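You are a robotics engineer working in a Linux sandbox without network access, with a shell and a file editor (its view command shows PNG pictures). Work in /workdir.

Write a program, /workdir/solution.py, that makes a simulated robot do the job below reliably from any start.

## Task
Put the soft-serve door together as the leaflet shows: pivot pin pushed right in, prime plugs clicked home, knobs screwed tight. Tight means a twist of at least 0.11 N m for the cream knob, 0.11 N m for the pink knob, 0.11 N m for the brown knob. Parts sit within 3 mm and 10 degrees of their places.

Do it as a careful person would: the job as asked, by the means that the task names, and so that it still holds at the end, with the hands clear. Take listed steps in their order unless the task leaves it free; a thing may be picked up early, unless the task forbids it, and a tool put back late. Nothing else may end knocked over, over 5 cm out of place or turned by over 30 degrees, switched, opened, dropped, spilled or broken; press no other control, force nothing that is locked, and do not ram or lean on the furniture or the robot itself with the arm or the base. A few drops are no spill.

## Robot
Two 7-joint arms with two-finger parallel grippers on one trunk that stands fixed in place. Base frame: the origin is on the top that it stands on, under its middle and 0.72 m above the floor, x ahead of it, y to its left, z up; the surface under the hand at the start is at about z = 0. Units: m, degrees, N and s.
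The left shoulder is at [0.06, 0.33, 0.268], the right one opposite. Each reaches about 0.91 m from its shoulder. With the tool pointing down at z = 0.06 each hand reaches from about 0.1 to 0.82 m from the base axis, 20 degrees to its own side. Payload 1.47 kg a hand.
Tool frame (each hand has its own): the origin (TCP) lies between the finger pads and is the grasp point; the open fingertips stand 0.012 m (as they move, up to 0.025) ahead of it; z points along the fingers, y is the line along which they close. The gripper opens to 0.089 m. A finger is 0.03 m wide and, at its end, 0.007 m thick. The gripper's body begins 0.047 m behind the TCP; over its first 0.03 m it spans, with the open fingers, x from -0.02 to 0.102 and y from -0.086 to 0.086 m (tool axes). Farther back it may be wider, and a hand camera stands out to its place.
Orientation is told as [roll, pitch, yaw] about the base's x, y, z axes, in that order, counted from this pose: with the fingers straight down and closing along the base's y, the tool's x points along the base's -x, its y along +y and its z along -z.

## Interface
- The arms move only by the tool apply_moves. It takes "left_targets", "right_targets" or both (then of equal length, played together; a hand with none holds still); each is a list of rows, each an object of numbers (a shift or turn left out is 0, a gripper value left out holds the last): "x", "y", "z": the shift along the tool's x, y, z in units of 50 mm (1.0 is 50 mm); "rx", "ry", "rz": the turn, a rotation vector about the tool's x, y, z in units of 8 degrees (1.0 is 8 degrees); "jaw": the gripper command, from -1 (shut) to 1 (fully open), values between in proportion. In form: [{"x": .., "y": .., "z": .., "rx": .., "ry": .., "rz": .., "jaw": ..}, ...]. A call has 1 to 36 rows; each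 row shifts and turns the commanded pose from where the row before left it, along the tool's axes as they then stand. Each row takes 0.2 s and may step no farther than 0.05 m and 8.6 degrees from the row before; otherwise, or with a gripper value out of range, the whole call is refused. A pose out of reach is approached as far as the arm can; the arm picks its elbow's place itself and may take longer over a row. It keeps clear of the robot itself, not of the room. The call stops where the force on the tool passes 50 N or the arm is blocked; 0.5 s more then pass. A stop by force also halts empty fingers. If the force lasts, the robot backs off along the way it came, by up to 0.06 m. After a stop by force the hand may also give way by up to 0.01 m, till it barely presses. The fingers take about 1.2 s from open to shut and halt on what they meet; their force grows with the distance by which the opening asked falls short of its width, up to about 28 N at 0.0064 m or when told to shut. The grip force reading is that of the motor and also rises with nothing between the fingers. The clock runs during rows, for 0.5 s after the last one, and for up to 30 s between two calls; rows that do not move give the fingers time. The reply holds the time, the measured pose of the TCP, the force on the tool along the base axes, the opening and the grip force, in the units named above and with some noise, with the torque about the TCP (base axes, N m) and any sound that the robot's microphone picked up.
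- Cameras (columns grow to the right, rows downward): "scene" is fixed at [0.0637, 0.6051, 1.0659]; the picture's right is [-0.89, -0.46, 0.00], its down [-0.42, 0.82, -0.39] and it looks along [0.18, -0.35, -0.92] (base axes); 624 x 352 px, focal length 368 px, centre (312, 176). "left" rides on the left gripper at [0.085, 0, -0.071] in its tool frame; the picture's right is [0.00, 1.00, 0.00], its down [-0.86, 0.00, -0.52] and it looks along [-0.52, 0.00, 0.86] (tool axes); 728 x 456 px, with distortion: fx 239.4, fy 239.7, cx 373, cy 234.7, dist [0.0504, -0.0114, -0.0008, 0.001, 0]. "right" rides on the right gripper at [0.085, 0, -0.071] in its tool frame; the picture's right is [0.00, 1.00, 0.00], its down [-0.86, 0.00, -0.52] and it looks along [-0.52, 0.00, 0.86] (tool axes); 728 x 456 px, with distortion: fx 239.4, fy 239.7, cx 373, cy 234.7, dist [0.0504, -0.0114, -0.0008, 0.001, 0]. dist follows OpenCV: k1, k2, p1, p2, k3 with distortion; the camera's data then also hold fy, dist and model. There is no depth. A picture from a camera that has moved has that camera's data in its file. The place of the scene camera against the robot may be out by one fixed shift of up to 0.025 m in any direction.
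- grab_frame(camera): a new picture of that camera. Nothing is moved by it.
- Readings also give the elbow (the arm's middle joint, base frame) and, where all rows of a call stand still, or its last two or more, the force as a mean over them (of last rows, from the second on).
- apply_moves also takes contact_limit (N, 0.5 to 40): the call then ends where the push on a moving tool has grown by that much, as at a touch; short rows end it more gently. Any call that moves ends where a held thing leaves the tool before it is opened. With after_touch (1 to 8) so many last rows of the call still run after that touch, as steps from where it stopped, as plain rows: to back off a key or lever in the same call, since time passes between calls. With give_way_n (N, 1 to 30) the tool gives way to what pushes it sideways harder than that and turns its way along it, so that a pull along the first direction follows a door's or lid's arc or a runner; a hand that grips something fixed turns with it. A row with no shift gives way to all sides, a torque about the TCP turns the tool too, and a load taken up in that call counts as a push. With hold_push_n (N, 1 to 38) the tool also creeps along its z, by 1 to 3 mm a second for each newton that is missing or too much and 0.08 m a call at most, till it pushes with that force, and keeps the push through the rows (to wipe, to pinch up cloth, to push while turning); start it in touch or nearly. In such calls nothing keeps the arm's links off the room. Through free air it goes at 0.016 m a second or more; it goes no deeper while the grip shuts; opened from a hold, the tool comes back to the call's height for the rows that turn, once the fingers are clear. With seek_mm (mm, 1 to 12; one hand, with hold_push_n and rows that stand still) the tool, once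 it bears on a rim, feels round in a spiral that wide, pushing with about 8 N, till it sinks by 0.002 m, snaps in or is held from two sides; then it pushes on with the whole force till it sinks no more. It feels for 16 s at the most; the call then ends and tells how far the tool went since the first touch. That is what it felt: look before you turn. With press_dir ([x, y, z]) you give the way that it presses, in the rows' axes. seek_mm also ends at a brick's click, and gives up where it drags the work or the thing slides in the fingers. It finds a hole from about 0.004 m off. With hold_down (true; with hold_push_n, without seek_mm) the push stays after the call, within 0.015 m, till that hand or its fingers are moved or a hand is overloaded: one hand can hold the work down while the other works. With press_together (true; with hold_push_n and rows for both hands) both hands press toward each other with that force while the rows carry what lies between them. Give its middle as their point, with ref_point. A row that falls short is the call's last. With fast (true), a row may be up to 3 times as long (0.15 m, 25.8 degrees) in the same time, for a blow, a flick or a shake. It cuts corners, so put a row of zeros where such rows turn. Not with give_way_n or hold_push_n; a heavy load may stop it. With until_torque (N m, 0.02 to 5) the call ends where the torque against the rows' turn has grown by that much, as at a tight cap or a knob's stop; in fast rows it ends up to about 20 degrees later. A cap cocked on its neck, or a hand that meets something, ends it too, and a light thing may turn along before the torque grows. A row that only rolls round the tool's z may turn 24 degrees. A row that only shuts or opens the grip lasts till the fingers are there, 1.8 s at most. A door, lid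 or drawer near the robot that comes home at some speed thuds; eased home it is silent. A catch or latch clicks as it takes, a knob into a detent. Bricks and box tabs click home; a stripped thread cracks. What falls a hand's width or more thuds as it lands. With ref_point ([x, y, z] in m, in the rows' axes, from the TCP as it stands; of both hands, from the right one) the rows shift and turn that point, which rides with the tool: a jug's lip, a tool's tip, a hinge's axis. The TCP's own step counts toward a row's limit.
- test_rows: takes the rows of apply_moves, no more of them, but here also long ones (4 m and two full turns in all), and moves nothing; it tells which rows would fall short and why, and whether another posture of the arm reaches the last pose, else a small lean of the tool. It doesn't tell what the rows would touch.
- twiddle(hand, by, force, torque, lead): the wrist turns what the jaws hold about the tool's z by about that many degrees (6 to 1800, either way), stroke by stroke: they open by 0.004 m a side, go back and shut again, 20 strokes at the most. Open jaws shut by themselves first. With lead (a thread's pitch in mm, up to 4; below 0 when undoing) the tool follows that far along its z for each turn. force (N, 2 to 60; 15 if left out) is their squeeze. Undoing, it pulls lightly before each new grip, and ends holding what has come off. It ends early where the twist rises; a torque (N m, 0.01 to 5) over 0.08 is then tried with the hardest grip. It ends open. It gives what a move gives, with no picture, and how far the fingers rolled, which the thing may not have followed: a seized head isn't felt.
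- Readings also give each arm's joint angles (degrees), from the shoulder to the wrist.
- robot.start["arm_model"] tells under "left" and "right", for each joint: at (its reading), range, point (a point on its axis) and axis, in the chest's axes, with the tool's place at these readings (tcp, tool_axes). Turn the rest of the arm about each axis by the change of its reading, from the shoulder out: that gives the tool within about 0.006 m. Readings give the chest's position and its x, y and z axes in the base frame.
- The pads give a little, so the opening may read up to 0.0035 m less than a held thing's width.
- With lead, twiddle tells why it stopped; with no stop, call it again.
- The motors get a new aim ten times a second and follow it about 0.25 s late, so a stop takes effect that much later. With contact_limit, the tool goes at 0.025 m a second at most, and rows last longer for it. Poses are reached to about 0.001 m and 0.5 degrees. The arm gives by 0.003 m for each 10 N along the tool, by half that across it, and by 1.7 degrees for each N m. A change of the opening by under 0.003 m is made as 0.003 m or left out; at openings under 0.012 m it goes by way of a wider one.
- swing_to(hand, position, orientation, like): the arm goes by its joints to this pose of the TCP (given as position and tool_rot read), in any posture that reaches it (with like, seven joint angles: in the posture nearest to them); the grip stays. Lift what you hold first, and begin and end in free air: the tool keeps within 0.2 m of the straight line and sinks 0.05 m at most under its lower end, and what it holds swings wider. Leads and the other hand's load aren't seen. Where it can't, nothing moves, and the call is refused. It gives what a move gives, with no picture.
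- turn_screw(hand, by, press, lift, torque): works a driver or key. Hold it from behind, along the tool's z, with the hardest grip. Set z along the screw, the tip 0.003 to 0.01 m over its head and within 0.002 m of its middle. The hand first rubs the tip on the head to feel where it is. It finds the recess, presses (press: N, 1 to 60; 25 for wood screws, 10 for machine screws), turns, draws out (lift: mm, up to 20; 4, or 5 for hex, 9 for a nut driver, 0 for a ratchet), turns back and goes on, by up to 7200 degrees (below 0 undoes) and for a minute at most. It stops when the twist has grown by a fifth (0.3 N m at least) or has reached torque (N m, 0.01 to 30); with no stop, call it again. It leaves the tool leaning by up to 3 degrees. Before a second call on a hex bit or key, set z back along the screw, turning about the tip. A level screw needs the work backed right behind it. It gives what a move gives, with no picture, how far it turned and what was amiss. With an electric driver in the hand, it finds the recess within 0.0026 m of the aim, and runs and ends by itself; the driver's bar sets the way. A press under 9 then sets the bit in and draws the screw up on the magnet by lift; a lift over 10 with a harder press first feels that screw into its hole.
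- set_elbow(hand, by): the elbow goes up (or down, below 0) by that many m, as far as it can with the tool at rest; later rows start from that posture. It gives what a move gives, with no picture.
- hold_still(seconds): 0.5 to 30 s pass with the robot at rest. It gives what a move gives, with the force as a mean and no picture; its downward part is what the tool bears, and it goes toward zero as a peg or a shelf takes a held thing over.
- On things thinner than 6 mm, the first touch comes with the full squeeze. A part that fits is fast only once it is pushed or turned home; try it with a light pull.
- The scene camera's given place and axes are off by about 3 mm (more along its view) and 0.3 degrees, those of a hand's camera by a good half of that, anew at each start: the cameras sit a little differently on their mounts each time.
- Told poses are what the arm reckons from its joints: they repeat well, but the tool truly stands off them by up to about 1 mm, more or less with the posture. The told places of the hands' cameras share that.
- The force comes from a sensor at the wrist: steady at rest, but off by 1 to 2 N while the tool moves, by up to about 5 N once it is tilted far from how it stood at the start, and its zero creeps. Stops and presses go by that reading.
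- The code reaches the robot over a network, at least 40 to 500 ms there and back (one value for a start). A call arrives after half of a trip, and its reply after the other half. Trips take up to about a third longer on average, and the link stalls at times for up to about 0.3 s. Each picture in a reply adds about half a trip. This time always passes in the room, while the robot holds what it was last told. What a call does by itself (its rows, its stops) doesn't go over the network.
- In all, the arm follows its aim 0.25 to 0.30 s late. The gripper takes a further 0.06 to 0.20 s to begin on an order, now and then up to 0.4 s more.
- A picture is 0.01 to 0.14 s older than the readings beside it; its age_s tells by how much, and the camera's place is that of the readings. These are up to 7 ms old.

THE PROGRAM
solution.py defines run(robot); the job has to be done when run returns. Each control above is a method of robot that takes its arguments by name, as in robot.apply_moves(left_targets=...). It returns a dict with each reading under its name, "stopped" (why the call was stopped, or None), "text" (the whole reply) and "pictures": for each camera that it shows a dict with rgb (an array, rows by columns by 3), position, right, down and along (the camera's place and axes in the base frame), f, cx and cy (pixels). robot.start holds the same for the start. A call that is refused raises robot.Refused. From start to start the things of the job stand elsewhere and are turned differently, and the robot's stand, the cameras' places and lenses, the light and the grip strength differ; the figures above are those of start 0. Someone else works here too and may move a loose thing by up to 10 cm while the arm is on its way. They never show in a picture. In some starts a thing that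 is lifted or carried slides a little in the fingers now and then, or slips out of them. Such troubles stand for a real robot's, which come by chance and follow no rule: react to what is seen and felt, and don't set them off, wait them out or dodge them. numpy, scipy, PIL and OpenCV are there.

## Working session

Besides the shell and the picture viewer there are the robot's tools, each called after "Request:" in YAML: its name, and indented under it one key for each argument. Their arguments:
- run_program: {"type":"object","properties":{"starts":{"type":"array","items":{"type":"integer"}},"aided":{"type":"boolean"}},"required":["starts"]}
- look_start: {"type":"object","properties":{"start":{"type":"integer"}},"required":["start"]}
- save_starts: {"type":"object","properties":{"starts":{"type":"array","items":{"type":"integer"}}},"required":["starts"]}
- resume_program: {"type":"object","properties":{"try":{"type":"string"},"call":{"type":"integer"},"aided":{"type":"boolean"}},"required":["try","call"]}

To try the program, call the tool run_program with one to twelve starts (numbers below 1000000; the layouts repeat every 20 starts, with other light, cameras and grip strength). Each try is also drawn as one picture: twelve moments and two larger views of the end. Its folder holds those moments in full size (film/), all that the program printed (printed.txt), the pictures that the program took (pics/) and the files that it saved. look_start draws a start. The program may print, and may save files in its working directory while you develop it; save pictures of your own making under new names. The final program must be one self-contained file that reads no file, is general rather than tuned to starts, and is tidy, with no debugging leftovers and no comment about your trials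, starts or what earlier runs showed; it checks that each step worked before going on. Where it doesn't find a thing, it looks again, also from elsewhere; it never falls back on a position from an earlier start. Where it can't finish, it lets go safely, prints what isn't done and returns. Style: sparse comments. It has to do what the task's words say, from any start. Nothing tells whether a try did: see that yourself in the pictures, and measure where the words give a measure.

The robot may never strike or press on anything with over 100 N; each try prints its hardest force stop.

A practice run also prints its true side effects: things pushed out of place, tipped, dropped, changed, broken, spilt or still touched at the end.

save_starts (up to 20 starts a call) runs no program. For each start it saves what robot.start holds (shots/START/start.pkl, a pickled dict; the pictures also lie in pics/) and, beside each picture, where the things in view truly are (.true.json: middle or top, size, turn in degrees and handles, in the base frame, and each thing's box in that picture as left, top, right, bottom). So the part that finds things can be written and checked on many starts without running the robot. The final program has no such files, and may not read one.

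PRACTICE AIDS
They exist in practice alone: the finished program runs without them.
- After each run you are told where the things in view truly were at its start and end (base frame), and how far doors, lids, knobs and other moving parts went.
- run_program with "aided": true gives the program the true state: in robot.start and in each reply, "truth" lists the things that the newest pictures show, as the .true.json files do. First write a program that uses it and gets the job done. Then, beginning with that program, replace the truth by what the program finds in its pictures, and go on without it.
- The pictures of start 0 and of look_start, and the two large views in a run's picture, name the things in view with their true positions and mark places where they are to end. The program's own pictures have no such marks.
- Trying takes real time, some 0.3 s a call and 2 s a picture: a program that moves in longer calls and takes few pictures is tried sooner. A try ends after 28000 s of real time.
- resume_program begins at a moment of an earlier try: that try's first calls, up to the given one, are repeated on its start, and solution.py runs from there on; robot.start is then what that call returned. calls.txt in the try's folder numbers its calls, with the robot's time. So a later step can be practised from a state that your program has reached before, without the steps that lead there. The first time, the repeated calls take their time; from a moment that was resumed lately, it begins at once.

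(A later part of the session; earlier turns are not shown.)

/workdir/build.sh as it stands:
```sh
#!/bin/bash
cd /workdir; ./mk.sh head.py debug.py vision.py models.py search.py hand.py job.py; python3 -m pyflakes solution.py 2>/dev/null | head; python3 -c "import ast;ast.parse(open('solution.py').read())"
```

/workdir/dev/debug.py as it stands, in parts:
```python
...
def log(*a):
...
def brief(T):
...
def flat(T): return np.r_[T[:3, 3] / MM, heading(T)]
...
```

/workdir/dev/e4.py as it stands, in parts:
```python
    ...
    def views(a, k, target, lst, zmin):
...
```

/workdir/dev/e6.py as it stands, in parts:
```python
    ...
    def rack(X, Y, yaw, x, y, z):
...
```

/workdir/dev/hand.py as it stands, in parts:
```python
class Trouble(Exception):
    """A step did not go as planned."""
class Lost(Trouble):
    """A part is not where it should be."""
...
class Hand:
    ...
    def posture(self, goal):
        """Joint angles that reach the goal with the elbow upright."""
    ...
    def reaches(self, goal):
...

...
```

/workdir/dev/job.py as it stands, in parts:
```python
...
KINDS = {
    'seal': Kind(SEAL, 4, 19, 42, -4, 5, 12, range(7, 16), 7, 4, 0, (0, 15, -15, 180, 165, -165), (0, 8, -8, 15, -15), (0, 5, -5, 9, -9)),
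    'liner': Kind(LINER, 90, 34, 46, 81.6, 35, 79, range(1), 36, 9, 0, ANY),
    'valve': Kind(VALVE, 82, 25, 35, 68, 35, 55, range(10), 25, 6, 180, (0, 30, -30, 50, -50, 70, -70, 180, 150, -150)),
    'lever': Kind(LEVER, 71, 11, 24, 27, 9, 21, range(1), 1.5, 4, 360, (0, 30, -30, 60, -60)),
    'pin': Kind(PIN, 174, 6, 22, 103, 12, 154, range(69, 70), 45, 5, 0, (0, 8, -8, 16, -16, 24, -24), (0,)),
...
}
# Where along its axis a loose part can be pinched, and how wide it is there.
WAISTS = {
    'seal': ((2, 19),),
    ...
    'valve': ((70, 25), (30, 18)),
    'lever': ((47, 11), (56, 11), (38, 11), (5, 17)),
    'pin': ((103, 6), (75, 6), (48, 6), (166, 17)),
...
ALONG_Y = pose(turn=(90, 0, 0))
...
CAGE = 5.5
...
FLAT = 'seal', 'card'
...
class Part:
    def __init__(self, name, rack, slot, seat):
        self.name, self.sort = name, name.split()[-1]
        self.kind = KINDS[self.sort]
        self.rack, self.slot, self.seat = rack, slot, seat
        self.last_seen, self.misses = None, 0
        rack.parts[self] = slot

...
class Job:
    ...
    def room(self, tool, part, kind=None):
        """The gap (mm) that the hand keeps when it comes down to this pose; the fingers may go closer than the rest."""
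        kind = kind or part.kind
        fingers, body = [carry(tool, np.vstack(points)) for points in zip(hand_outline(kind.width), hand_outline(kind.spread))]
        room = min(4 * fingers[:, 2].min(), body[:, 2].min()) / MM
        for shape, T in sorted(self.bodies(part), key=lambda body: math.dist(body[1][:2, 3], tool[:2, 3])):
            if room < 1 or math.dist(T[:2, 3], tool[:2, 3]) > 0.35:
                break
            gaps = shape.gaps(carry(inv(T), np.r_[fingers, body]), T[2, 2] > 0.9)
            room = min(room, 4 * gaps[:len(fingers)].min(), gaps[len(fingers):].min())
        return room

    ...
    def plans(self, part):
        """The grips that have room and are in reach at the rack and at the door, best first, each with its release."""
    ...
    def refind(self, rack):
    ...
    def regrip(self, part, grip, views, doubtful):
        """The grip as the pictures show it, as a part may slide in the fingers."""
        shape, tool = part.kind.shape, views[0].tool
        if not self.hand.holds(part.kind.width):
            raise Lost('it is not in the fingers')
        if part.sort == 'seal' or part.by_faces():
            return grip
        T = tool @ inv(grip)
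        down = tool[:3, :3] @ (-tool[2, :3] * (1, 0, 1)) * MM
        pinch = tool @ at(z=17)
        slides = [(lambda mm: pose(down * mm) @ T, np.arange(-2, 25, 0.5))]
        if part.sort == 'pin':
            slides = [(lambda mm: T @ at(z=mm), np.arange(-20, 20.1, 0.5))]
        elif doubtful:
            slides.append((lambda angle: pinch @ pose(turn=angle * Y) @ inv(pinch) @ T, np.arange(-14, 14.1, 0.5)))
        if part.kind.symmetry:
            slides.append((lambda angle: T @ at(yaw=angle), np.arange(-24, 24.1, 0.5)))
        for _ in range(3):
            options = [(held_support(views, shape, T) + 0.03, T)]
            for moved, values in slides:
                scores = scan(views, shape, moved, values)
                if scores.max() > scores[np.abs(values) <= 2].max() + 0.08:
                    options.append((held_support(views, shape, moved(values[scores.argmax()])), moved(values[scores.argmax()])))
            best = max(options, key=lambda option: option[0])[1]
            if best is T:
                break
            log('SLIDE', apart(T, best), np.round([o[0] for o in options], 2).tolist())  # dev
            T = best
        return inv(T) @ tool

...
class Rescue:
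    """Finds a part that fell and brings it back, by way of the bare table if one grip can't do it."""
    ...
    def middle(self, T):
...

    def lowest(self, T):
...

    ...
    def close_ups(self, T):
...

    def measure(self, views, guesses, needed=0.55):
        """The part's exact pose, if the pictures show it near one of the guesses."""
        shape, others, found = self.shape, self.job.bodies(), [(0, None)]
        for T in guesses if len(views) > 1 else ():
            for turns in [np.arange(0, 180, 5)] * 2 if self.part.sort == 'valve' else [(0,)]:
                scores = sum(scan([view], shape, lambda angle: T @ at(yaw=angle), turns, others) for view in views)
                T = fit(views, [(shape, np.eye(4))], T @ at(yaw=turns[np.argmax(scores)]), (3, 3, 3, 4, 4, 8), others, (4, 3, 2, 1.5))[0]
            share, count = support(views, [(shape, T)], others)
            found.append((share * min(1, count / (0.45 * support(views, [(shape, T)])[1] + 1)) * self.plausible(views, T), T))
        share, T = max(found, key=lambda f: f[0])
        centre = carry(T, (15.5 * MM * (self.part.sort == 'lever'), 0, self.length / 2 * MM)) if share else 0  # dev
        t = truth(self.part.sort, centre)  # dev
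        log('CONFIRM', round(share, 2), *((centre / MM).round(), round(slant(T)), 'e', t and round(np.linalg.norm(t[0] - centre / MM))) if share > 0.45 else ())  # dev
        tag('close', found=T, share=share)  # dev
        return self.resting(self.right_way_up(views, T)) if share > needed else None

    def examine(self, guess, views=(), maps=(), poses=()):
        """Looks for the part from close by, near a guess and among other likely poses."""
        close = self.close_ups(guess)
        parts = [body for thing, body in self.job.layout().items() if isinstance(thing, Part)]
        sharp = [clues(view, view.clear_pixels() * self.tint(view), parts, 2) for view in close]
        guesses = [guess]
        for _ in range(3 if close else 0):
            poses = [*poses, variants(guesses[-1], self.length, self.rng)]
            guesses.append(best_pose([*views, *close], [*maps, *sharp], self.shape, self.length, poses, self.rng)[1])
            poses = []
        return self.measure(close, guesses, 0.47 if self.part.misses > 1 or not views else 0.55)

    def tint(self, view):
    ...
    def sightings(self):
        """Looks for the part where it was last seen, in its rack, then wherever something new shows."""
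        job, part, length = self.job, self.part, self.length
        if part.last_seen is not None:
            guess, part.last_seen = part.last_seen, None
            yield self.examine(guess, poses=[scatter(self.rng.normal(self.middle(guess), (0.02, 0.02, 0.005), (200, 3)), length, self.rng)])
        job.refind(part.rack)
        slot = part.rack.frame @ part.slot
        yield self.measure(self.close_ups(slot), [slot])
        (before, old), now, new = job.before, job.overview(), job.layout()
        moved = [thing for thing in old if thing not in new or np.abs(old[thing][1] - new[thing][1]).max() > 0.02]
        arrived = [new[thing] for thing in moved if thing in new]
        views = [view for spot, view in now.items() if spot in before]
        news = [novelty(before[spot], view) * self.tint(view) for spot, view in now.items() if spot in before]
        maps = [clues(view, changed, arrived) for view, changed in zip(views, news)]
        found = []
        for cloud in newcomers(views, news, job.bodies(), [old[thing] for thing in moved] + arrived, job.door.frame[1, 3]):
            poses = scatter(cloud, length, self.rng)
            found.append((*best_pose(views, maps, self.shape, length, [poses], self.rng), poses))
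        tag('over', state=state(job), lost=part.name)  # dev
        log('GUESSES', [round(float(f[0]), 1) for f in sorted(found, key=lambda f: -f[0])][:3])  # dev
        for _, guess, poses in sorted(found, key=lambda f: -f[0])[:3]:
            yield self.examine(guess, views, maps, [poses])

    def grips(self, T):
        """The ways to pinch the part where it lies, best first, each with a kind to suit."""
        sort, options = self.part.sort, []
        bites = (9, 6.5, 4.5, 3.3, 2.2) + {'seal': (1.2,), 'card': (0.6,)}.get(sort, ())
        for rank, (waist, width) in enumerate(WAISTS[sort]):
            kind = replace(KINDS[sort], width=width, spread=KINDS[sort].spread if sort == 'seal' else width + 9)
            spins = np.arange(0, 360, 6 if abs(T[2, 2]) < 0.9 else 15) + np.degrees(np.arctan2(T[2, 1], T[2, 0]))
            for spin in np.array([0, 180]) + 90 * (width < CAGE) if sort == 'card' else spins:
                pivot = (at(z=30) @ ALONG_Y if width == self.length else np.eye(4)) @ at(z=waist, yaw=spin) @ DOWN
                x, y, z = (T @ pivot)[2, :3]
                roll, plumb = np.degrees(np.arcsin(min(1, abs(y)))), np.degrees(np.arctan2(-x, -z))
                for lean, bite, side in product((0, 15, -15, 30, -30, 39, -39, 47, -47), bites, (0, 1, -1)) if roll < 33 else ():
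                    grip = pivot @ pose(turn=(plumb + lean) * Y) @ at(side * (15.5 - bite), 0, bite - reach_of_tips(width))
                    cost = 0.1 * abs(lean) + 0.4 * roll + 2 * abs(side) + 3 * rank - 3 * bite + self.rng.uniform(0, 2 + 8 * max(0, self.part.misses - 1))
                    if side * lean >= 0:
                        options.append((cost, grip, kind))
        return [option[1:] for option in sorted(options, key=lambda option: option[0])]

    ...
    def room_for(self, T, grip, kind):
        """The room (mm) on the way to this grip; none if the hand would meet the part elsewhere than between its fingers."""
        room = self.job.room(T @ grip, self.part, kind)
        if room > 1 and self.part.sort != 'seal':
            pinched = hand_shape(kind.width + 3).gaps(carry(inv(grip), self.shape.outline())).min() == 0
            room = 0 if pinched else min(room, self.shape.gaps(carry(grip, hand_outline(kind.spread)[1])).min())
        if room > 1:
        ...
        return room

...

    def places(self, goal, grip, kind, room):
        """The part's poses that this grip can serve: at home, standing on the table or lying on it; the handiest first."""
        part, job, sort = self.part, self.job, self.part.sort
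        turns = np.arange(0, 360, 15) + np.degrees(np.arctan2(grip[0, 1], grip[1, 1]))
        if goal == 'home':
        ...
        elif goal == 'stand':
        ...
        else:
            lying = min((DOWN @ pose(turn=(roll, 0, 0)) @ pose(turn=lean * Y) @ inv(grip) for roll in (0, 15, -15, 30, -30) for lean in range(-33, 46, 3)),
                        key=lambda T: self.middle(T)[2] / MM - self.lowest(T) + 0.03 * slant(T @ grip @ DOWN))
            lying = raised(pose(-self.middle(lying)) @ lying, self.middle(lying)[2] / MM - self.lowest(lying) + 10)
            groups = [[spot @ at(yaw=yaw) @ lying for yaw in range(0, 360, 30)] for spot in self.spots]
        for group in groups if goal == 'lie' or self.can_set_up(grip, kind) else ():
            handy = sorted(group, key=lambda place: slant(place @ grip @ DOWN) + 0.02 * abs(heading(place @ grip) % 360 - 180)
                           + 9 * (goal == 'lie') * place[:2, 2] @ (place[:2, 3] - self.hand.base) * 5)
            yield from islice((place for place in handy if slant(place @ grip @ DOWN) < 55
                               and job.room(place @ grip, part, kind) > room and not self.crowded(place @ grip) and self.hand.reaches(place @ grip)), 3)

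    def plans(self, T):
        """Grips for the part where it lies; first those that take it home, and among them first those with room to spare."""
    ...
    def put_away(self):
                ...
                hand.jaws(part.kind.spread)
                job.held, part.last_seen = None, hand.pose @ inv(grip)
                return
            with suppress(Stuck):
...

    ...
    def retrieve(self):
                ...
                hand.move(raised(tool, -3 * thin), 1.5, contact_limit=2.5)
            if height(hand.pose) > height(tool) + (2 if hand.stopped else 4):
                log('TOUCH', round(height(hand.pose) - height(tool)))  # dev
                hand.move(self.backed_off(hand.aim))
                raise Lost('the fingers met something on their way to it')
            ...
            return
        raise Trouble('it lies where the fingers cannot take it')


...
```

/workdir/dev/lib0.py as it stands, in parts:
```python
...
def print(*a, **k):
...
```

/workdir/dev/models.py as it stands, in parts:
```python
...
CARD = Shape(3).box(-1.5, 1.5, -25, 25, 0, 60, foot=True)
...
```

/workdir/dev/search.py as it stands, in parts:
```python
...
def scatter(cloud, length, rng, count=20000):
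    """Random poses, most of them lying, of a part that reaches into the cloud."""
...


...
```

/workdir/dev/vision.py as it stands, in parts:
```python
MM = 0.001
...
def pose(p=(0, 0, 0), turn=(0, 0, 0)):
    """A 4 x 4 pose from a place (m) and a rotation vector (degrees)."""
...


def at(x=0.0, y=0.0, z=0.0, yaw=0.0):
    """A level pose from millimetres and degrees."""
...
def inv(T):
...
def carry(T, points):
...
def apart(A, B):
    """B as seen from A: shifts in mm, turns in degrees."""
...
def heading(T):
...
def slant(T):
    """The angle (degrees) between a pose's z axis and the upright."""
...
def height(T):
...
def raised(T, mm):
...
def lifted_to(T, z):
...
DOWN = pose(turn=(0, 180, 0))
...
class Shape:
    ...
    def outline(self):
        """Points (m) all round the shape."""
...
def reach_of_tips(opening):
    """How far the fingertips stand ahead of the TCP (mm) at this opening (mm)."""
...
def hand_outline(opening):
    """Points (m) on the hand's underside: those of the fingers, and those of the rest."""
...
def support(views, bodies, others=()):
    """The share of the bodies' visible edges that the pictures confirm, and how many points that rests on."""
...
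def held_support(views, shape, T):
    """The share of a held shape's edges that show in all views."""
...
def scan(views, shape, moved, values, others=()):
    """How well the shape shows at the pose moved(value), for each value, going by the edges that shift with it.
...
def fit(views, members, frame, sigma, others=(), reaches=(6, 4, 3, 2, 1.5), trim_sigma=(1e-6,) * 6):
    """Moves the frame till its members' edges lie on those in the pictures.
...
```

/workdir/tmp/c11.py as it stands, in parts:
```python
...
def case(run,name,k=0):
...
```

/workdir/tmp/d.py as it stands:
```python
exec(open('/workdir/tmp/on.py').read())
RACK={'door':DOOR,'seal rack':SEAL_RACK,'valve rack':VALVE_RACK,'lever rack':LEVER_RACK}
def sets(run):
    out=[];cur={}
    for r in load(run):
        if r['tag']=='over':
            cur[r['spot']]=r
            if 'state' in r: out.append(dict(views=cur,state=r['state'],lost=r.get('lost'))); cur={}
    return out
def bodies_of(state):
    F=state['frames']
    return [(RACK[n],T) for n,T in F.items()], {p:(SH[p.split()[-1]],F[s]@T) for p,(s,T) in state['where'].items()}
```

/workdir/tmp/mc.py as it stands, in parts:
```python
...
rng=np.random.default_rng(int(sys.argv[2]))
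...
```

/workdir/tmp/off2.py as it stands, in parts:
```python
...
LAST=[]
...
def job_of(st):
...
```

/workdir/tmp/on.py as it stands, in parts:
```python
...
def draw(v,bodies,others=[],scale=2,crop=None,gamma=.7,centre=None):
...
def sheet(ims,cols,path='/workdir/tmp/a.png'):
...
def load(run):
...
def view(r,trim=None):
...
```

```bash
cd /workdir; cp dev/job.py dev/job_v5.py; cat > tmp/c12.py <<'E'
exec(open('/workdir/tmp/off2.py').read())
def tag(*a,**k): pass
def truth(word, near):
    c=[t for t in TR or [] if word in t['name']]
    if not c: return None
    t=min(c,key=lambda t:np.linalg.norm(np.array(t['centre'])-near)); return np.array(t['centre'])*1000,t['yaw'],t['tilt']
def groups(run):
    out=[];cur=[]
    for r in load(run):
        if r['tag']=='close' and 'guess' in r:
            if cur and (not np.allclose(cur[0]['guess'],r['guess'])): out.append(cur); cur=[]
            cur.append(r)
            if 'share' in r: out.append(cur); cur=[]
    return out
if __name__=='__main__' and sys.argv[0].endswith('c12.py'):
  for run in sys.argv[1:]:
    seen=set()
    for g in groups(run):
        r=g[-1]; name=r['part']
        if name in seen or r.get('share',1)>.5: seen.add(name); continue
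        seen.add(name)
        job=job_of(r['state']); part=job.named[name]; res=Rescue(job,part); V=[view(x) for x in g]; TR=[t for x in g for t in x['truth'] or []]
        res.close_ups=lambda T:V
        slot=r['guess']; t=time.time()
        T=res.examine(slot,poses=[scatter(res.rng.normal(res.middle(slot),(0.025,0.025,0.012),(400,3)),res.length,res.rng)])
        print(run,name,len(V),[x for x in LAST if x[0]=='CONFIRM'][-1][1:],round(time.time()-t),flush=True)
E
(python3 tmp/c12.py 049_start51 049_start42 048_start41 048_start42 > tmp/o1.txt 2>&1 &  python3 tmp/c12.py 049_start43 049_start48 048_start45 048_start49 > tmp/o2.txt 2>&1; wait); cat tmp/o1.txt tmp/o2.txt
```

```text
049_start51 vanilla card 3 (np.float64(0.73), array([  44., -602.,   10.]), 73, 'e', 1) 2
049_start51 left lever 3 (np.float64(0.74), array([ 167., -533.,   23.]), 88, 'e', 2) 2
049_start51 middle lever 3 (np.float64(0.46), array([ 148., -545.,   41.]), 38, 'e', 32) 2
049_start51 cream knob 3 (np.float64(0.72), array([ 245., -547.,   27.]), 83, 'e', 0) 2
049_start42 chocolate card 3 (np.float64(0.84), array([101.,  17.,   8.]), 77, 'e', 1) 2
049_start42 left lever 3 (np.float64(0.41),) 2
049_start42 middle lever 3 (np.float64(0.27),) 2
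049_start42 cream knob 3 (np.float64(0.76), array([238., -24.,  28.]), 81, 'e', 1) 2
048_start41 vanilla card 3 (np.float64(0.87), array([152., -95.,  53.]), 153, 'e', 1) 2
048_start41 left lever 3 (np.float64(0.32),) 2
048_start41 cream knob 3 (np.float64(0.83), array([289., -51.,  28.]), 84, 'e', 1) 2
048_start41 middle seal 3 (np.float64(0.97), array([291., 577.,  10.]), 156, 'e', 2) 2
048_start42 vanilla card 3 (np.float64(0.78), array([105., -86.,  54.]), 127, 'e', 1) 2
048_start42 chocolate card 3 (np.float64(0.58), array([240.,  52.,   7.]), 78, 'e', 9) 2
048_start42 left lever 3 (np.float64(0.77), array([147., -31.,  34.]), 69, 'e', 1) 2
048_start42 pivot pin 3 (np.float64(0.11),) 2
048_start42 cream knob 3 (np.float64(0.76), array([ 260., -108.,   29.]), 88, 'e', 2) 2
048_start42 middle seal 3 (np.float64(0.97), array([240., 525.,  18.]), 16, 'e', 2) 2
049_start43 left lever 3 (np.float64(0.69), array([136., -67.,  37.]), 96, 'e', 1) 2
049_start43 cream knob 3 (np.float64(0.8), array([205., -42.,  28.]), 81, 'e', 1) 2
049_start48 vanilla card 3 (np.float64(0.45),) 2
049_start48 chocolate card 3 (np.float64(0.74), array([166., -46.,  65.]), 179, 'e', 0) 2
049_start48 left lever 3 (np.float64(0.71), array([217., -72.,  22.]), 93, 'e', 1) 2
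049_start48 middle lever 3 (np.float64(0.25),) 2
049_start48 pivot pin 3 (np.float64(0.06),) 2
049_start48 cream knob 3 (np.float64(0.78), array([ 304., -119.,   29.]), 85, 'e', 2) 2
048_start45 left lever 3 (np.float64(0.66), array([ 193., -469.,   44.]), 13, 'e', 1) 2
048_start45 cream knob 3 (np.float64(0.68), array([ 215., -553.,   28.]), 80, 'e', 1) 2
048_start45 middle seal 3 (np.float64(0.97), array([349., -44.,  21.]), 28, 'e', 1) 2
048_start49 vanilla card 3 (np.float64(0.34),) 2
048_start49 chocolate card 3 (np.float64(0.71), array([ 111., -514.,   52.]), 126, 'e', 2) 2
048_start49 left lever 3 (np.float64(0.8), array([ 129., -516.,   53.]), 59, 'e', 1) 2
048_start49 cream knob 3 (np.float64(0.75), array([ 270., -590.,   29.]), 82, 'e', 2) 2
048_start49 middle seal 3 (np.float64(0.92), array([371.,  10.,  18.]), 14, 'e', 1) 2
```

```bash
cd /workdir; python3 tmp/c11.py; grep -nE 'PLAN|CONFIRM|UP ' runs/049_start51/log.txt | sed -n 1,22p | cut -c1-170; grep -nE -A14 'PLAN lie 2.5 50' runs/049_start42/log.txt | head -24 | cut -c1-220
```

```text
('PLAN', 'home', 2.5, 50, array([102.,  15.,  31.,   5.,  39., -34.]), array([-24.1, -22.2]))
[array([390.9, 649.5,  36.6,  -0. ,  45. , 179.9])]
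[array([391. , 649.6,  35.6,  -0. ,  45. , 179.9])]
[array([391.1, 649.7,  34.6,  -0. ,  45. , 179.9])]
[array([391.2, 649.7,  33.6,  -0. ,  45. , 179.9])]
[ 409.9 -676.9    2.  -135.4   89.8  -15.7] [-0.5  0.9 -0. ]
50 [ 383.  -629.8   28.4   -0.2   39.   119.6] True [ -43.   13.    0.  142. -140.   17.  155.] 0
50 [ 383.  -629.8   28.4    0.2  -39.   -60.4] True [ -43.   13.    0.  142. -140.   17.  -25.] 0
50 [ 381.2 -626.6   27.8   -0.2   47.   119.5] False [ -39.   12.    0.  147. -147.   29.  165.] 1
50 [ 393.9 -648.9   28.4   -0.2   39.   119.6] True [ -44.   16.    0.  138. -139.   15.  153.] 0
50 [ 392.1 -645.7   27.8   -0.2   47.   119.5] False [ -41.   15.    0.  143. -147.   27.  164.] 0
50 [ 393.9 -648.9   28.4    0.2  -39.   -60.4] True [ -44.   16.    0.  138. -139.   15.  -27.] 0
50 [ 404.8 -668.    28.5   -0.2   39.   119.6] True [ -46.   19.    0.  133. -138.   14.  151.] 0
50 [ 403.  -664.8   27.9   -0.2   47.   119.5] False [ -42.   18.    0.  139. -148.   25.  163.] 0
74:107 CONFIRM 0.32
104:160 CONFIRM 0.78 [  44. -601.   10.] 73 e 0
105:160 UP -0.43
106:160 PLAN lie 6 50 [  44. -601.   26.    0.   -0.  180.] [-21.1  -0.2]
116:197 PLAN lie [ 397. -655.   29.   -0.  -18.  120.]
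133:237 CONFIRM 0.8 [ 394. -651.    1.] 90 e 1
134:237 UP 0.66
135:237 PLAN lie 6 60 [ 410. -642.   22.   -0.    0.   30.] [18.  -0.4]
146:274 PLAN lie [ 411. -641.   31.   -0.   -0.   30.]
163:315 CONFIRM 0.8 [ 395. -650.    1.] 90 e 1
164:315 UP 0.71
165:315 PLAN lie 2.5 50 [ 384. -631.   24.   -0.   -0.  119.] [ 0.  -0.6]
177:352 PLAN lie [ 385. -632.   33.   -0.    0.  120.]
194:393 CONFIRM 0.81 [ 395. -651.    1.] 90 e 1
195:393 UP 0.61
196:393 PLAN lie 2.5 50 [ 384. -632.   24.   -0.    0.  120.] [-0.  -0.6]
207:428 PLAN lie [ 384. -632.   33.   -0.    0.  120.]
263:524 CONFIRM 0.87 [  83. -527.   44.] 1 e 1
264:524 UP 0
300:576 CONFIRM 0.21
330:646 CONFIRM 0.37
343:672 CONFIRM 0
143:181 PLAN lie 2.5 50 [100.  16.  26.  -4.   0. 143.] [-21.3  -1. ]
144-188     jaws<retrieve [ 93.7  78.5 173.5   0.    0.1 167.6] w 58.8 0.1 F [-0.3, 0.1, -0.1] q [ 78 -42   4 162   3  61  67] 
145-190     move<rise [ 94.   77.8 329.7   0.1   0.1 167.6] w 58.8 0.0 F [-0.1, 0.1, 0.1] q [ 79 -44   2 137   2  87  68] 
146-191     swing<travel<retrieve [ 99.5  14.7 329.3  -3.6   0.1 143.1] w 58.8 0.1 F [-0.3, 0.0, 0.1] q [ 82 -29   2 127  -2  85  47] 
147-203     move<retrieve [ 99.5  15.6  46.   -3.7  -0.  143.2] w 58.8 0.0 F [-0.4, 0.0, -0.1] q [ 79  -5   5 158  -4  30  51] 
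148-207     move<retrieve [100.7  16.9  23.3  -3.7   0.1 143.2] w 58.8 0.1 F [-0.3, -0.1, 0.1] q [ 78   0   5 158  -6  25  52] 
149-209     jaws<take [100.3  16.3  24.5  -3.6   0.1 143.1] w 50.0 27.1 F [-0.4, 0.8, 3.1] q [ 78  -1   5 158  -6  25  52] 
150-210     move<take [100.1  17.2  51.7  -3.8   0.2 143.1] w 50.0 26.7 F [-0.4, 0.2, -0.2] q [ 78  -7   6 158  -4  31  50] 
151-210 TROUBLE there is no place to set it down
152-213     move<rise [100.2  17.2 329.6  -3.8   0.1 143. ] w 50.0 27.1 F [-0.3, 0.2, -0.1] q [ 81 -30   3 127  -1  85  47] 
153-214     jaws<run [100.3  17.  330.   -3.7   0.2 143. ] w 88.8 0.0 F [-0.1, 0.2, -0.2] q [ 81 -30   3 127  -1  85  47] heard: thud
154-215     swing<travel<overview [ 261.3  -50.4  359.6    0.    -0.1 -179.6] w 88.8 0.1 F [0.2, 0.5, 0.1] q [ 60  -9   2 105   0  84  62] 
155-215     picture 37
156-218     swing<travel<overview [ 450.   -80.4  359.8    0.     0.1 -179.9] w 88.8 0.0 F [-0.4, -0.2, 0.3] q [46 20  0 70  0 90 47] 
157-218     picture 38
```

```bash
cd /workdir; cat > tmp/c13.py <<'E'
import sys; sys.argv.append('x')
exec(open('/workdir/tmp/c11.py').read())
def P(b):
    T=pose(np.array(b[:3])*MM); T[:3,:3]=Rotation.from_euler('xyz',b[3:],degrees=True).as_matrix()@DOWN[:3,:3]; return T
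job,part,res,T=case('049_start42','chocolate card')
print(job.hand.limits.tolist(), job.hand.base)
g=inv(T)@P([100.3,16.3,24.5,-3.6,0.1,143.1]); k=replace(KINDS['card'],width=50,spread=59)
print([brief(p@g) for p in res.places('lie',g,k,3)], [flat(s) for s in res.spots])
for run in ('049_start42','049_start51','049_start43','049_start48'):
    job,part,res,T=case(run,'cream knob')
    s=res.spots[0]; out=s[:2,3]-job.hand.base; o=np.degrees(np.arctan2(out[1],out[0])); print(run,flat(s),np.linalg.norm(out))
    for yaw in range(0,360,30):
        tool=s@at(yaw=-heading(s))@at(0,0,10,o+yaw)@at(20,0,0)@DOWN@pose(turn=47*Y)
        print('  ',yaw,tool[:3,2],tool[2,0].round(1),job.hand.reaches(tool),job.hand.posture(tool).round(),job.hand.posture(lifted_to(tool,330)).round()) if run in('049_start51',) else print(int(job.hand.reaches(tool)),end=' ')
E
python3 tmp/c13.py
```

```text
[[-175.0, 175.0], [-116.0, 118.0], [-175.0, 175.0], [-3.0, 181.0], [-175.0, 175.0], [-95.0, 178.0], [-175.0, 175.0]] [0.1 0.3]
[] [array([395.9, 649.5,   0.2,  -0.1]), array([ 394.2, -150.5,    0.1,   -0.1])]
049_start42 [395.9 649.5   0.2  -0.1] 0.463604377746941
0 0 1 1 1 1 1 1 1 1 1 0 049_start51 [ 394.8 -650.     0.1   -0.1] 0.46311551710125254
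   0 [-0.5  0.5 -0.7] 0.7 False [-44.  62.   0.  61.   0. 103. 180.] [ -44.   56.    0.   20.    0.  150. -180.]
   30 [-0.7  0.2 -0.7] 0.7 False [-35.  57.   0.  72. -15.  96. 164.] [-32.  55.   0.  22. -25. 145. 146.]
   60 [-0.7 -0.2 -0.7] 0.7 True [-27.  46.   0.  93. -31.  81. 153.] [-25.  26.   0.  72. -33. 117. 133.]
   90 [-0.5 -0.5 -0.7] 0.7 True [-23.  34.   0. 115. -50.  63. 147.] [-20.   6.   0. 101. -42.  94. 119.]
   120 [-0.2 -0.7 -0.7] 0.7 True [-26.  24.   0. 133. -80.  47. 149.] [-21. -14.   0. 125. -50.  70. 102.]
   150 [ 0.2 -0.7 -0.7] 0.7 True [ -34.   18.    0.  144. -125.   34.  159.] [-33. -30.   0. 144. -50.  39.  73.]
   180 [ 0.5 -0.5 -0.7] 0.7 True [-44.  36.   0. 157.  -0. -60.  -0.] [-44. -36.   0. 154.   0.  15.  -0.]
   210 [ 0.7 -0.2 -0.7] 0.7 True [ -53.   18.    0.  144.  125.   34. -159.] [-54. -30.   0. 144.  50.  39. -73.]
   240 [ 0.7  0.2 -0.7] 0.7 True [ -62.   24.    0.  133.   80.   47. -149.] [ -66.  -14.    0.  125.   50.   70. -102.]
   270 [ 0.5  0.5 -0.7] 0.7 True [ -64.   34.    0.  115.   50.   63. -147.] [ -68.    6.    0.  101.   42.   94. -119.]
   300 [ 0.2  0.7 -0.7] 0.7 True [ -60.   46.    0.   93.   31.   81. -153.] [ -63.   26.    0.   72.   33.  117. -133.]
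   330 [-0.2  0.7 -0.7] 0.7 False [ -53.   57.    0.   72.   15.   96. -164.] [ -55.   55.    0.   22.   25.  145. -146.]
049_start43 [493.3 651.3  -0.2   0.3] 0.5394251706213896
0 0 1 1 1 1 1 1 1 1 1 0 049_start48 [416.3 649.6   0.2  -0.1] 0.4786741141649938
0 0 1 1 1 1 1 1 1 1 1 0 
```

```bash
cd /workdir; cat > tmp/c14.py <<'E'
exec(open('/workdir/tmp/off2.py').read())
ims=[]
for run in ('049_start48','048_start42','048_start41','048_start45','048_start49'):
    R_=load(run)
    for i,r in enumerate(R_):
        if r['tag']=='high' and 'card' in r['part'] and r['opening']>30:
            v=view(r); c=view(R_[i-1]); lo=R_[i+1]; g=r['grip']; T=v.tool@inv(g)
            t=min((t for t in r['truth'] if 'card' in t['name']),key=lambda t:np.linalg.norm(t['centre']-carry(T,(0,0,.03))))
            pinch=v.tool@at(z=reach_of_tips(50)-3)
            vals=np.arange(-15,15.1,.5); mv=lambda a: pinch@pose(turn=a*Y)@inv(pinch)@T
            s=scan([v,c],CARD,mv,vals); s1=scan([v],CARD,mv,vals); U=mv(vals[s.argmax()])
            F=fit([v],[(CARD,np.eye(4))],U,(1.5,.5,1.5,.5,2,1),[],(3,2,1.5))[0]
            e=lambda T:(T[:3,:3].T@(t['centre']-carry(T,(0,0,.03))))*1000
            print(run[-2:],i,'err',e(T),t['tilt'],'pinch',carry(inv(T),pinch[:3,3])*1000,'scan',vals[s.argmax()],s.max().round(2),vals[s1.argmax()],s1.max().round(2),e(U),'fit',e(F),round(slant(F),1),round(support([v],[(CARD,F)])[0],2))
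            if len(ims)<6: ims.append(draw(v,[(CARD,T)],scale=2,crop=(420,380)))
sheet(ims,3)
E
python3 tmp/c14.py
```

```text
48 35 err [ 3.  -0.7 -1.6] 5 pinch [-11.4  -0.   43.3] scan 4.5 0.39 3.5 0.43 [ 4.1 -0.7 -0.4] fit [ 1.6 -0.8 -0.7] 6.3 0.57
48 39 err [ 1.9 -0.8 -6.4] 4 pinch [-11.2   2.3  43.3] scan 12.0 0.18 13.0 0.22 [ 5.6 -1.6 -3.2] fit [ 5.1 -0.9 -2.9] 12.2 0.41
48 43 err [ 2.8 -0.2  0.2] 5 pinch [-11.2   2.2  49.8] scan -1.0 0.55 -1.0 0.58 [ 2.4 -0.1 -0. ] fit [1.3 0.8 0. ] 0.6 0.79
48 47 err [ 2.2 -1.   0.4] 5 pinch [-11.2   2.2  49.8] scan -2.0 0.57 -2.0 0.62 [ 1.5 -0.9 -0. ] fit [ 0.6 -0.   0.1] 1.6 0.81
48 54 err [-2.5 -0.7 -0.9] 3 pinch [10.9 -0.3 43.5] scan 4.5 0.39 5.0 0.41 [-3.6 -0.7  0.2] fit [-4.1 -1.   0.3] 3.9 0.49
48 58 err [-5.5  1.2 -0.6] 9 pinch [10.4 -3.  43.5] scan 1.5 0.54 1.5 0.55 [-5.8  1.3 -0.2] fit [-5.1  0.7 -0.1] 1.6 0.63
48 62 err [-5.1  1.5 -0.4] 7 pinch [10.4 -3.  43.5] scan 0.5 0.55 0.5 0.56 [-5.2  1.5 -0.3] fit [-4.7  1.  -0.2] 0.4 0.66
48 66 err [-5.3  1.8  0.6] 10 pinch [10.4 -3.  43.5] scan -0.5 0.54 0.0 0.56 [-5.2  1.7  0.4] fit [-5.3  1.   0.6] 0.4 0.64
48 73 err [ 1.6  0.2 -0.8] 0 pinch [-10.7   0.4  43.6] scan 1.0 0.62 1.5 0.69 [ 1.8  0.2 -0.6] fit [-1.4 -0.1 -0.7] 2.0 0.88
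48 77 err [ 4.5 -0.8 -2.7] 6 pinch [-10.4   2.5  43.6] scan 12.5 0.21 13.0 0.29 [ 7.6 -1.4  1. ] fit [ 6.9 -1.4  1.3] 13.2 0.31
48 81 err [ 6.3 -1.4  0.3] 10 pinch [-10.5   2.5  46.6] scan -2.5 0.53 -2.5 0.54 [ 5.6 -1.3 -0.4] fit [ 3.7 -0.5 -0.3] 0.8 0.62
48 85 err [ 5.5 -0.9  1.1] 10 pinch [-10.5   2.5  46.6] scan -4.5 0.52 -4.0 0.55 [ 4.2 -0.6 -0.1] fit [ 2.8 -0.3 -0.1] 3.5 0.6
42 59 err [-0.2  0.6  0.4] 1 pinch [10.7  0.  43. ] scan -1.0 0.49 13.0 0.58 [-0.5  0.6  0.6] fit [-0.8  0.2  1.2] 0.1 0.92
42 63 err [-0.3  0.7  0.7] 1 pinch [10.7  0.  43. ] scan 12.0 0.52 13.0 0.6 [ 2.5  0.7 -1.3] fit [ 2.6  0.6 -1.4] 12.1 0.47
42 67 err [-0.6  0.6  0.9] 1 pinch [10.7  0.  43. ] scan 12.0 0.54 12.0 0.6 [ 2.1  0.6 -1.2] fit [ 2.2  0.5 -1.2] 12.1 0.55
42 71 err [-0.5  0.5  1.2] 1 pinch [10.7  0.  43. ] scan 12.0 0.58 0.0 0.72 [ 2.2  0.5 -0.8] fit [ 2.4  0.4 -0.9] 12.0 0.57
```

View /workdir/tmp/a.png

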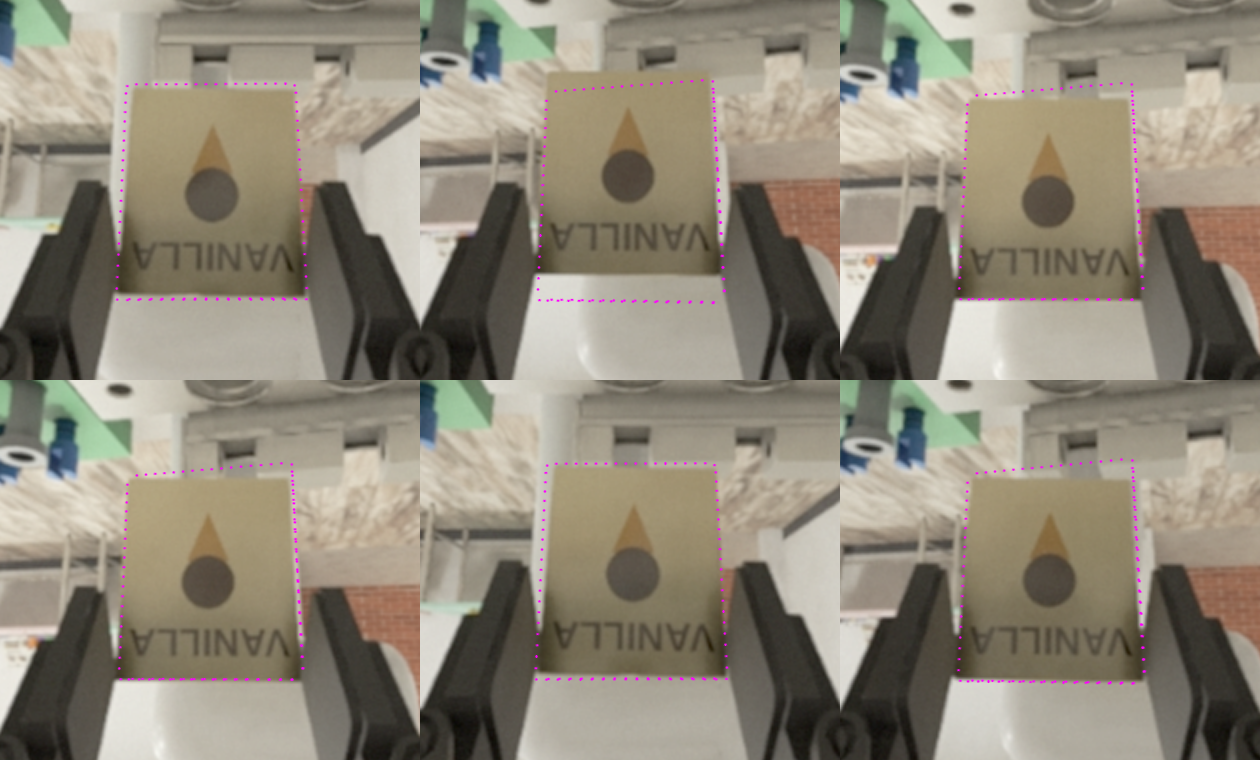

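```bash
cd /workdir; cat > tmp/c14.py <<'E'
exec(open('/workdir/tmp/off2.py').read())
ims=[]
for run in ('049_start48','048_start42'):
    R_=load(run); last=-9
    for i,r in enumerate(R_):
        if r['tag']=='high' and 'card' in r['part'] and r['opening']>30:
            if i-last>4: g=r['grip']
            last=i
            v=view(r); c=view(R_[i-1]); lo=R_[i+1]; T=v.tool@inv(g)
            t=min((t for t in r['truth'] if 'card' in t['name']),key=lambda t:np.linalg.norm(t['centre']-carry(T,(0,0,.03))))
            e=lambda T:(T[:3,:3].T@(t['centre']-carry(T,(0,0,.03))))*1000
            out=[]
            for vv in (v,c):
                T=vv.tool@inv(g)
                best=max(((support([vv],[(CARD,F)])[0],F) for z in (-8,-4,0) for F in [fit([vv],[(CARD,np.eye(4))],T@at(z=z),(6,1,4,1,6,1),[],(8,6,4,3,2,1.5))[0]]),key=lambda f:f[0])
                F=v.tool@inv(vv.tool)@best[1]
                out+=[e(F),round(slant(F),1),round(best[0],2),'|']
            print(run[-2:],i,'err',e(v.tool@inv(g)),t['tilt'],'fit',*out)
            if len(ims)<6: ims.append(draw(v,[(CARD,F)],scale=3,crop=(420,420)))
sheet(ims,3)
E
python3 tmp/c14.py
```

```text
48 35 err [ 3.  -0.7 -1.6] 5 fit [-1.4 -1.  -0.8] 3.4 0.93 | [-1.2 -1.1 -0.9] 3.2 0.83 |
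48 39 err [ 2.  -0.4 -6.4] 4 fit [-1.6 -0.5  0.3] 2.0 0.84 | [-1.5 -0.5  0.2] 2.2 0.85 |
48 43 err [ 2.8  0.4 -6.3] 5 fit [-2.5  0.4  0. ] 2.7 0.87 | [-1.8  0.3 -0. ] 3.5 0.84 |
48 47 err [ 2.3 -0.5 -6.1] 5 fit [-2.4 -0.5  0.1] 2.6 0.88 | [-1.8 -0.6  0. ] 3.1 0.82 |
48 54 err [-2.5 -0.7 -0.9] 3 fit [ 1.8  0.  -0.2] 2.0 0.9 | [ 1.7  0.  -0.3] 1.7 0.84 |
48 58 err [-5.6 -0.1 -0.6] 9 fit [ 1.3  0.4 -0.5] 6.2 0.85 | [ 0.9  0.4 -0.5] 6.8 0.8 |
48 62 err [-5.3  0.2 -0.4] 7 fit [ 0.8  0.6 -0.4] 4.4 0.85 | [ 0.6  0.6 -0.5] 4.8 0.83 |
48 66 err [-5.6  0.4  0.6] 10 fit [1.9 0.8 0.4] 7.2 0.83 | [1.5 0.8 0.2] 7.4 0.8 |
48 73 err [ 1.6  0.2 -0.8] 0 fit [-1.5 -0.1 -0.6] 0.5 0.89 | [-1.2 -0.1 -0.7] 1.8 0.85 |
48 77 err [ 4.5  0.1 -2.7] 6 fit [-2.  -0.3  0.2] 4.6 0.84 | [-1.5 -0.3  0.2] 4.6 0.84 |
48 81 err [ 6.5 -0.2 -2.7] 10 fit [-1.7 -0.4 -0.5] 8.0 0.86 | [-1.4 -0.4 -0.6] 8.1 0.81 |
48 85 err [ 5.5  0.2 -1.9] 10 fit [-3.2  0.2  0.1] 7.0 0.82 | [-2.3 -0.  -0. ] 8.2 0.8 |
42 59 err [-0.2  0.6  0.4] 1 fit [-0.7  0.1  2.2] 0.2 0.93 | [-0.4  0.3  3.4] 0.4 0.88 |
42 63 err [-0.3  0.7  0.7] 1 fit [-0.7  0.3  2.4] 0.2 0.92 | [-0.5  0.6  3.2] 0.4 0.88 |
42 67 err [-0.6  0.6  0.9] 1 fit [-0.8  0.2  3.1] 0.3 0.9 | [-0.8  0.5  3.5] 0.4 0.85 |
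42 71 err [-0.5  0.5  1.2] 1 fit [-0.7 -0.   2.3] 0.1 0.92 | [-0.5  0.3  3.6] 0.4 0.86 |
```

```bash
cd /workdir; python3 - <<'E'
p='dev/job.py'; s=open(p).read()
def rep(a,b):
    global s
    assert s.count(a)==1,(s.count(a),a); s=s.replace(a,b)
# B toe grip
rep("""    'lever': ((47, 11), (56, 11), (38, 11), (5, 17)),""","""    'lever': ((47, 11), (56, 11), (38, 11), (5, 17), (16, TOE)),""")
rep("# Where along its axis","TOE = 6\n# Where along its axis")
rep("""            for spin in np.array([0, 180]) + 90 * (width < CAGE) if sort == 'card' else spins:
                pivot = (at(z=30) @ ALONG_Y if width == self.length else np.eye(4)) @ at(z=waist, yaw=spin) @ DOWN
""","""            toe = (sort, width) == ('lever', TOE)
            middle = at(z=30) @ ALONG_Y if width == self.length else at(26 * toe)
            for spin in np.array([0, 180]) + 90 * (width < CAGE) if sort == 'card' or toe else spins:
                pivot = middle @ at(z=waist, yaw=spin) @ DOWN
""")
# G
rep("""            gaps = shape.gaps(carry(inv(T), np.r_[fingers, body]), T[2, 2] > 0.9)
""","""            points = np.maximum(np.r_[fingers, body], (-np.inf, -np.inf, T[2, 3]))
            gaps = shape.gaps(carry(inv(T), points), T[2, 2] > 0.9)
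""")
# C
rep("""        T = tool @ inv(grip)
        down =""","""        T = tool @ inv(grip)
        if part.sort == 'card':
            fits = [fit(views[:1], [(shape, np.eye(4))], T @ at(z=mm), (6, 1, 4, 1, 6, 1), reaches=(8, 6, 4, 3, 2, 1.5))[0] for mm in (0, -4, -8)]
            return inv(max(fits, key=lambda T: held_support(views, shape, T))) @ tool
        down =""")
# F
rep("""    def measure(self, views, guesses, needed=0.55):""","""    def measure(self, views, guesses, needed):""")
rep("""    def examine(self, guess, views=(), maps=(), poses=()):
        \"\"\"Looks for the part from close by, near a guess and among other likely poses.\"\"\"
        close = self.close_ups(guess)
""","""    def examine(self, guess, needed, views=(), maps=(), poses=()):
        \"\"\"Looks for the part from close by, round a guess and among other likely poses.\"\"\"
        close = self.close_ups(guess)
        poses = poses or [scatter(self.rng.normal(self.middle(guess), (0.025, 0.025, 0.01), (400, 3)), self.length, self.rng)]
""")
rep("""        return self.measure(close, guesses, 0.47 if self.part.misses > 1 or not views else 0.55)
""","""        return self.measure(close, guesses, needed - 0.06 * (self.part.misses > 2))
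""")
rep("""            yield self.examine(guess, poses=[scatter(self.rng.normal(self.middle(guess), (0.02, 0.02, 0.005), (200, 3)), length, self.rng)])
        job.refind(part.rack)
        slot = part.rack.frame @ part.slot
        yield self.measure(self.close_ups(slot), [slot])
""","""            yield self.examine(guess, 0.5)
        job.refind(part.rack)
        yield self.examine(part.rack.frame @ part.slot, 0.61)
""")
rep("self.examine(guess, views, maps, [poses])","self.examine(guess, 0.55, views, maps, [poses])")
rep("in its rack, then wherever","round its rack, then wherever")
# A, E
rep("""            lying = min((DOWN @ pose(turn=(roll, 0, 0)) @ pose(turn=lean * Y) @ inv(grip) for roll in (0, 15, -15, 30, -30) for lean in range(-33, 46, 3)),
                        key=lambda T: self.middle(T)[2] / MM - self.lowest(T) + 0.03 * slant(T @ grip @ DOWN))
            lying = raised(pose(-self.middle(lying)) @ lying, self.middle(lying)[2] / MM - self.lowest(lying) + 10)
            groups = [[spot @ at(yaw=yaw) @ lying for yaw in range(0, 360, 30)] for spot in self.spots]
""","""            groups = [[spot @ at(yaw=yaw) @ self.lying(grip, kind) for yaw in range(0, 360, 20)] for spot in self.spots]
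""".replace("            groups","            lying = self.lying(grip, kind)\n            groups").replace("@ self.lying(grip, kind)","@ lying"))
rep("""            handy = sorted(group, key=lambda place: slant(place @ grip @ DOWN) + 0.02 * abs(heading(place @ grip) % 360 - 180)
                           + 9 * (goal == 'lie') * place[:2, 2] @ (place[:2, 3] - self.hand.base) * 5)
            yield from islice((place for place in handy if slant(place @ grip @ DOWN) < 55
""","""            yield from islice((place for place in sorted(group, key=awkwardness) if slant(place @ grip @ DOWN) < 55
""")
rep("""        part, job, sort = self.part, self.job, self.part.sort
        turns =""","""        def awkwardness(place):
            outward = place[:2, 2] @ (place[:2, 3] - self.hand.base)
            return slant(place @ grip @ DOWN) + 0.02 * abs(heading(place @ grip) % 360 - 180) + 40 * abs(outward + 0.08) * (goal == 'lie')

        part, job, sort = self.part, self.job, self.part.sort
        turns =""")
rep("""    def places(self, goal,""","""    def lying(self, grip, kind):
        \"\"\"The held part's pose just over the origin in which its middle can come lowest.\"\"\"
        def drop(T):
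            return (self.middle(T)[2] - carry(T, points)[:, 2].min()) / MM

        points = np.r_[self.shape.outline(), carry(grip, np.vstack(hand_outline(kind.width)))]
        options = [DOWN @ pose(turn=(roll, 0, 0)) @ pose(turn=lean * Y) @ inv(grip) for roll in (0, 15, -15, 30, -30) for lean in range(-33, 46, 3)]
        T = min(options, key=lambda T: drop(T) + 0.03 * slant(T @ grip @ DOWN))
        return raised(pose(-self.middle(T)) @ T, drop(T) + 10)

    def places(self, goal,""")
# H, D
rep("self.last_seen, self.misses = None, 0","self.last_seen, self.misses, self.blocked = None, 0, []")
rep("""        room = self.job.room(T @ grip, self.part, kind)
        if room > 1 and""","""        if any(np.abs(apart(tool, T @ grip) / (4, 4, 4, 12, 12, 12)).max() < 1 for tool in self.part.blocked):
            return 0
        room = self.job.room(T @ grip, self.part, kind)
        if room > 1 and""")
rep("""            if height(hand.pose) > height(tool) + (2 if hand.stopped else 4):
                log('TOUCH', round(height(hand.pose) - height(tool)))  # dev
""","""            if height(hand.pose) > height(tool) + (2 if part.sort in FLAT and hand.stopped else 3.5):
                log('TOUCH', round(height(hand.pose) - height(tool)))  # dev
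                part.blocked.append(tool)
""")
rep("""        raise Trouble('it lies where the fingers cannot take it')""","""        part.last_seen = None
        raise Lost('it lies where the fingers cannot take it')""")
open(p,'w').write(s)
E
sed -i 's/res.examine(slot,poses=.*$/res.examine(slot,0.61)/' tmp/c12.py
cat > tmp/c15.py <<'E'
import sys; sys.argv.append('x')
exec(open('/workdir/tmp/c11.py').read())
for run,name in (('049_start43','left lever'),('049_start51','middle lever'),('049_start42','chocolate card'),('049_start51','cream knob'),('049_start51','vanilla card')):
    job,part,res,T=case(run,name); t=time.time()
    for g,k in islice(res.plans(T),1):
        print(run,name,LAST[-1],round(time.time()-t)); 
        for p in islice(res.places('lie',g,k,3),1): print('    lie',brief(p@g),p[:3,2],p[:3,0])
E
python3 tmp/c15.py; python3 tmp/c13.py | sed -n 2p; python3 tmp/mc.py '[9,10]' 1 10
```

```text
049_start43 left lever ('PLAN', 'lie', 6, 6, array([129., -49.,  66.,  -0.,   0., 108.]), array([28.9, 19.3])) 1
    lie [506.7 640.1  60.7   0.   -0.  -39.7] [-0.8  0.6 -0.1] [-0.1  0.   1. ]
049_start51 middle lever ('PLAN', 'lie', 2.5, 6, array([ 107., -541.,   65.,   -0.,    0.,   89.]), array([-28.9,  19.3])) 2
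    lie [ 386.  -665.1   61.    -0.    -0.    59.9] [ 0.5  0.9 -0.1] [0.  0.1 1. ]
049_start42 chocolate card ('PLAN', 'home', 2.5, 50, array([102.,  15.,  31.,   5.,  39., -34.]), array([-24.1, -22.2])) 0
    lie [392.1 652.7  37.1  -0.   45.  139.9] [-0.8  0.6  0.1] [ 0.1 -0.1  1. ]
049_start51 cream knob ('PLAN', 'lie', 2.5, 26, array([ 234., -545.,   52.,   25.,  -14.,  -92.]), array([13.3, -2.2])) 2
    lie [ 391.7 -652.5   48.5   -0.   -15.    39.9] [-0.8 -0.6  0.1] [-0.2  0.  -1. ]
049_start51 vanilla card ('PLAN', 'lie', 6, 50, array([  44., -601.,   26.,   -0.,   -0.,   -0.]), array([-21.1, -12.8])) 0
    lie [ 393.5 -651.1   34.2    0.     6.  -140.1] [-0.8 -0.6  0.2] [0.1 0.1 1. ]
[array([395.8, 649.9,  33.1,   0. ,   0. , -40.1]), array([395.7, 649.8,  33.1,   0. ,   0. , -20.1]), array([395.9, 649.9,  33.1,   0. ,   0. , -60.1]), array([ 393.8, -150.4,   33. ,    0. ,   -0. ,   19.9]), array([ 393.8, -150.5,   33. ,    0. ,   -0. ,   39.9]), array([ 393.8, -150.3,   33. ,    0. ,   -0. ,   -0.1])] [array([395.9, 649.5,   0.2,  -0.1]), array([ 394.2, -150.5,    0.1,   -0.1])]
left lever Rs2w11(1) Th6w11(0) Tl6w11(1) Rs2w11(1) Rl6w6(1) Rs2w11(1) Rs6w11(1) Rl6w11(1) Rh6w11(1) Rl6w6(1)
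    middle lever [-35.2 -71.7  25.3 -33.7  -0.7  25.3] [ 0. -0.  1.] [176.9 -64.2  -1.3 -25.9] 1.0
middle lever Rl6w6(1) Rs2w11(1) Rl6w11(1) Rh6w11(0) Rl6w11(2) Rs2w11(1) R!!(3) Rl6w11(1) Rs2w11(1) Rl6w17(2)
```

```bash
cd /workdir; ./build.sh
```

```text
(no output)
```

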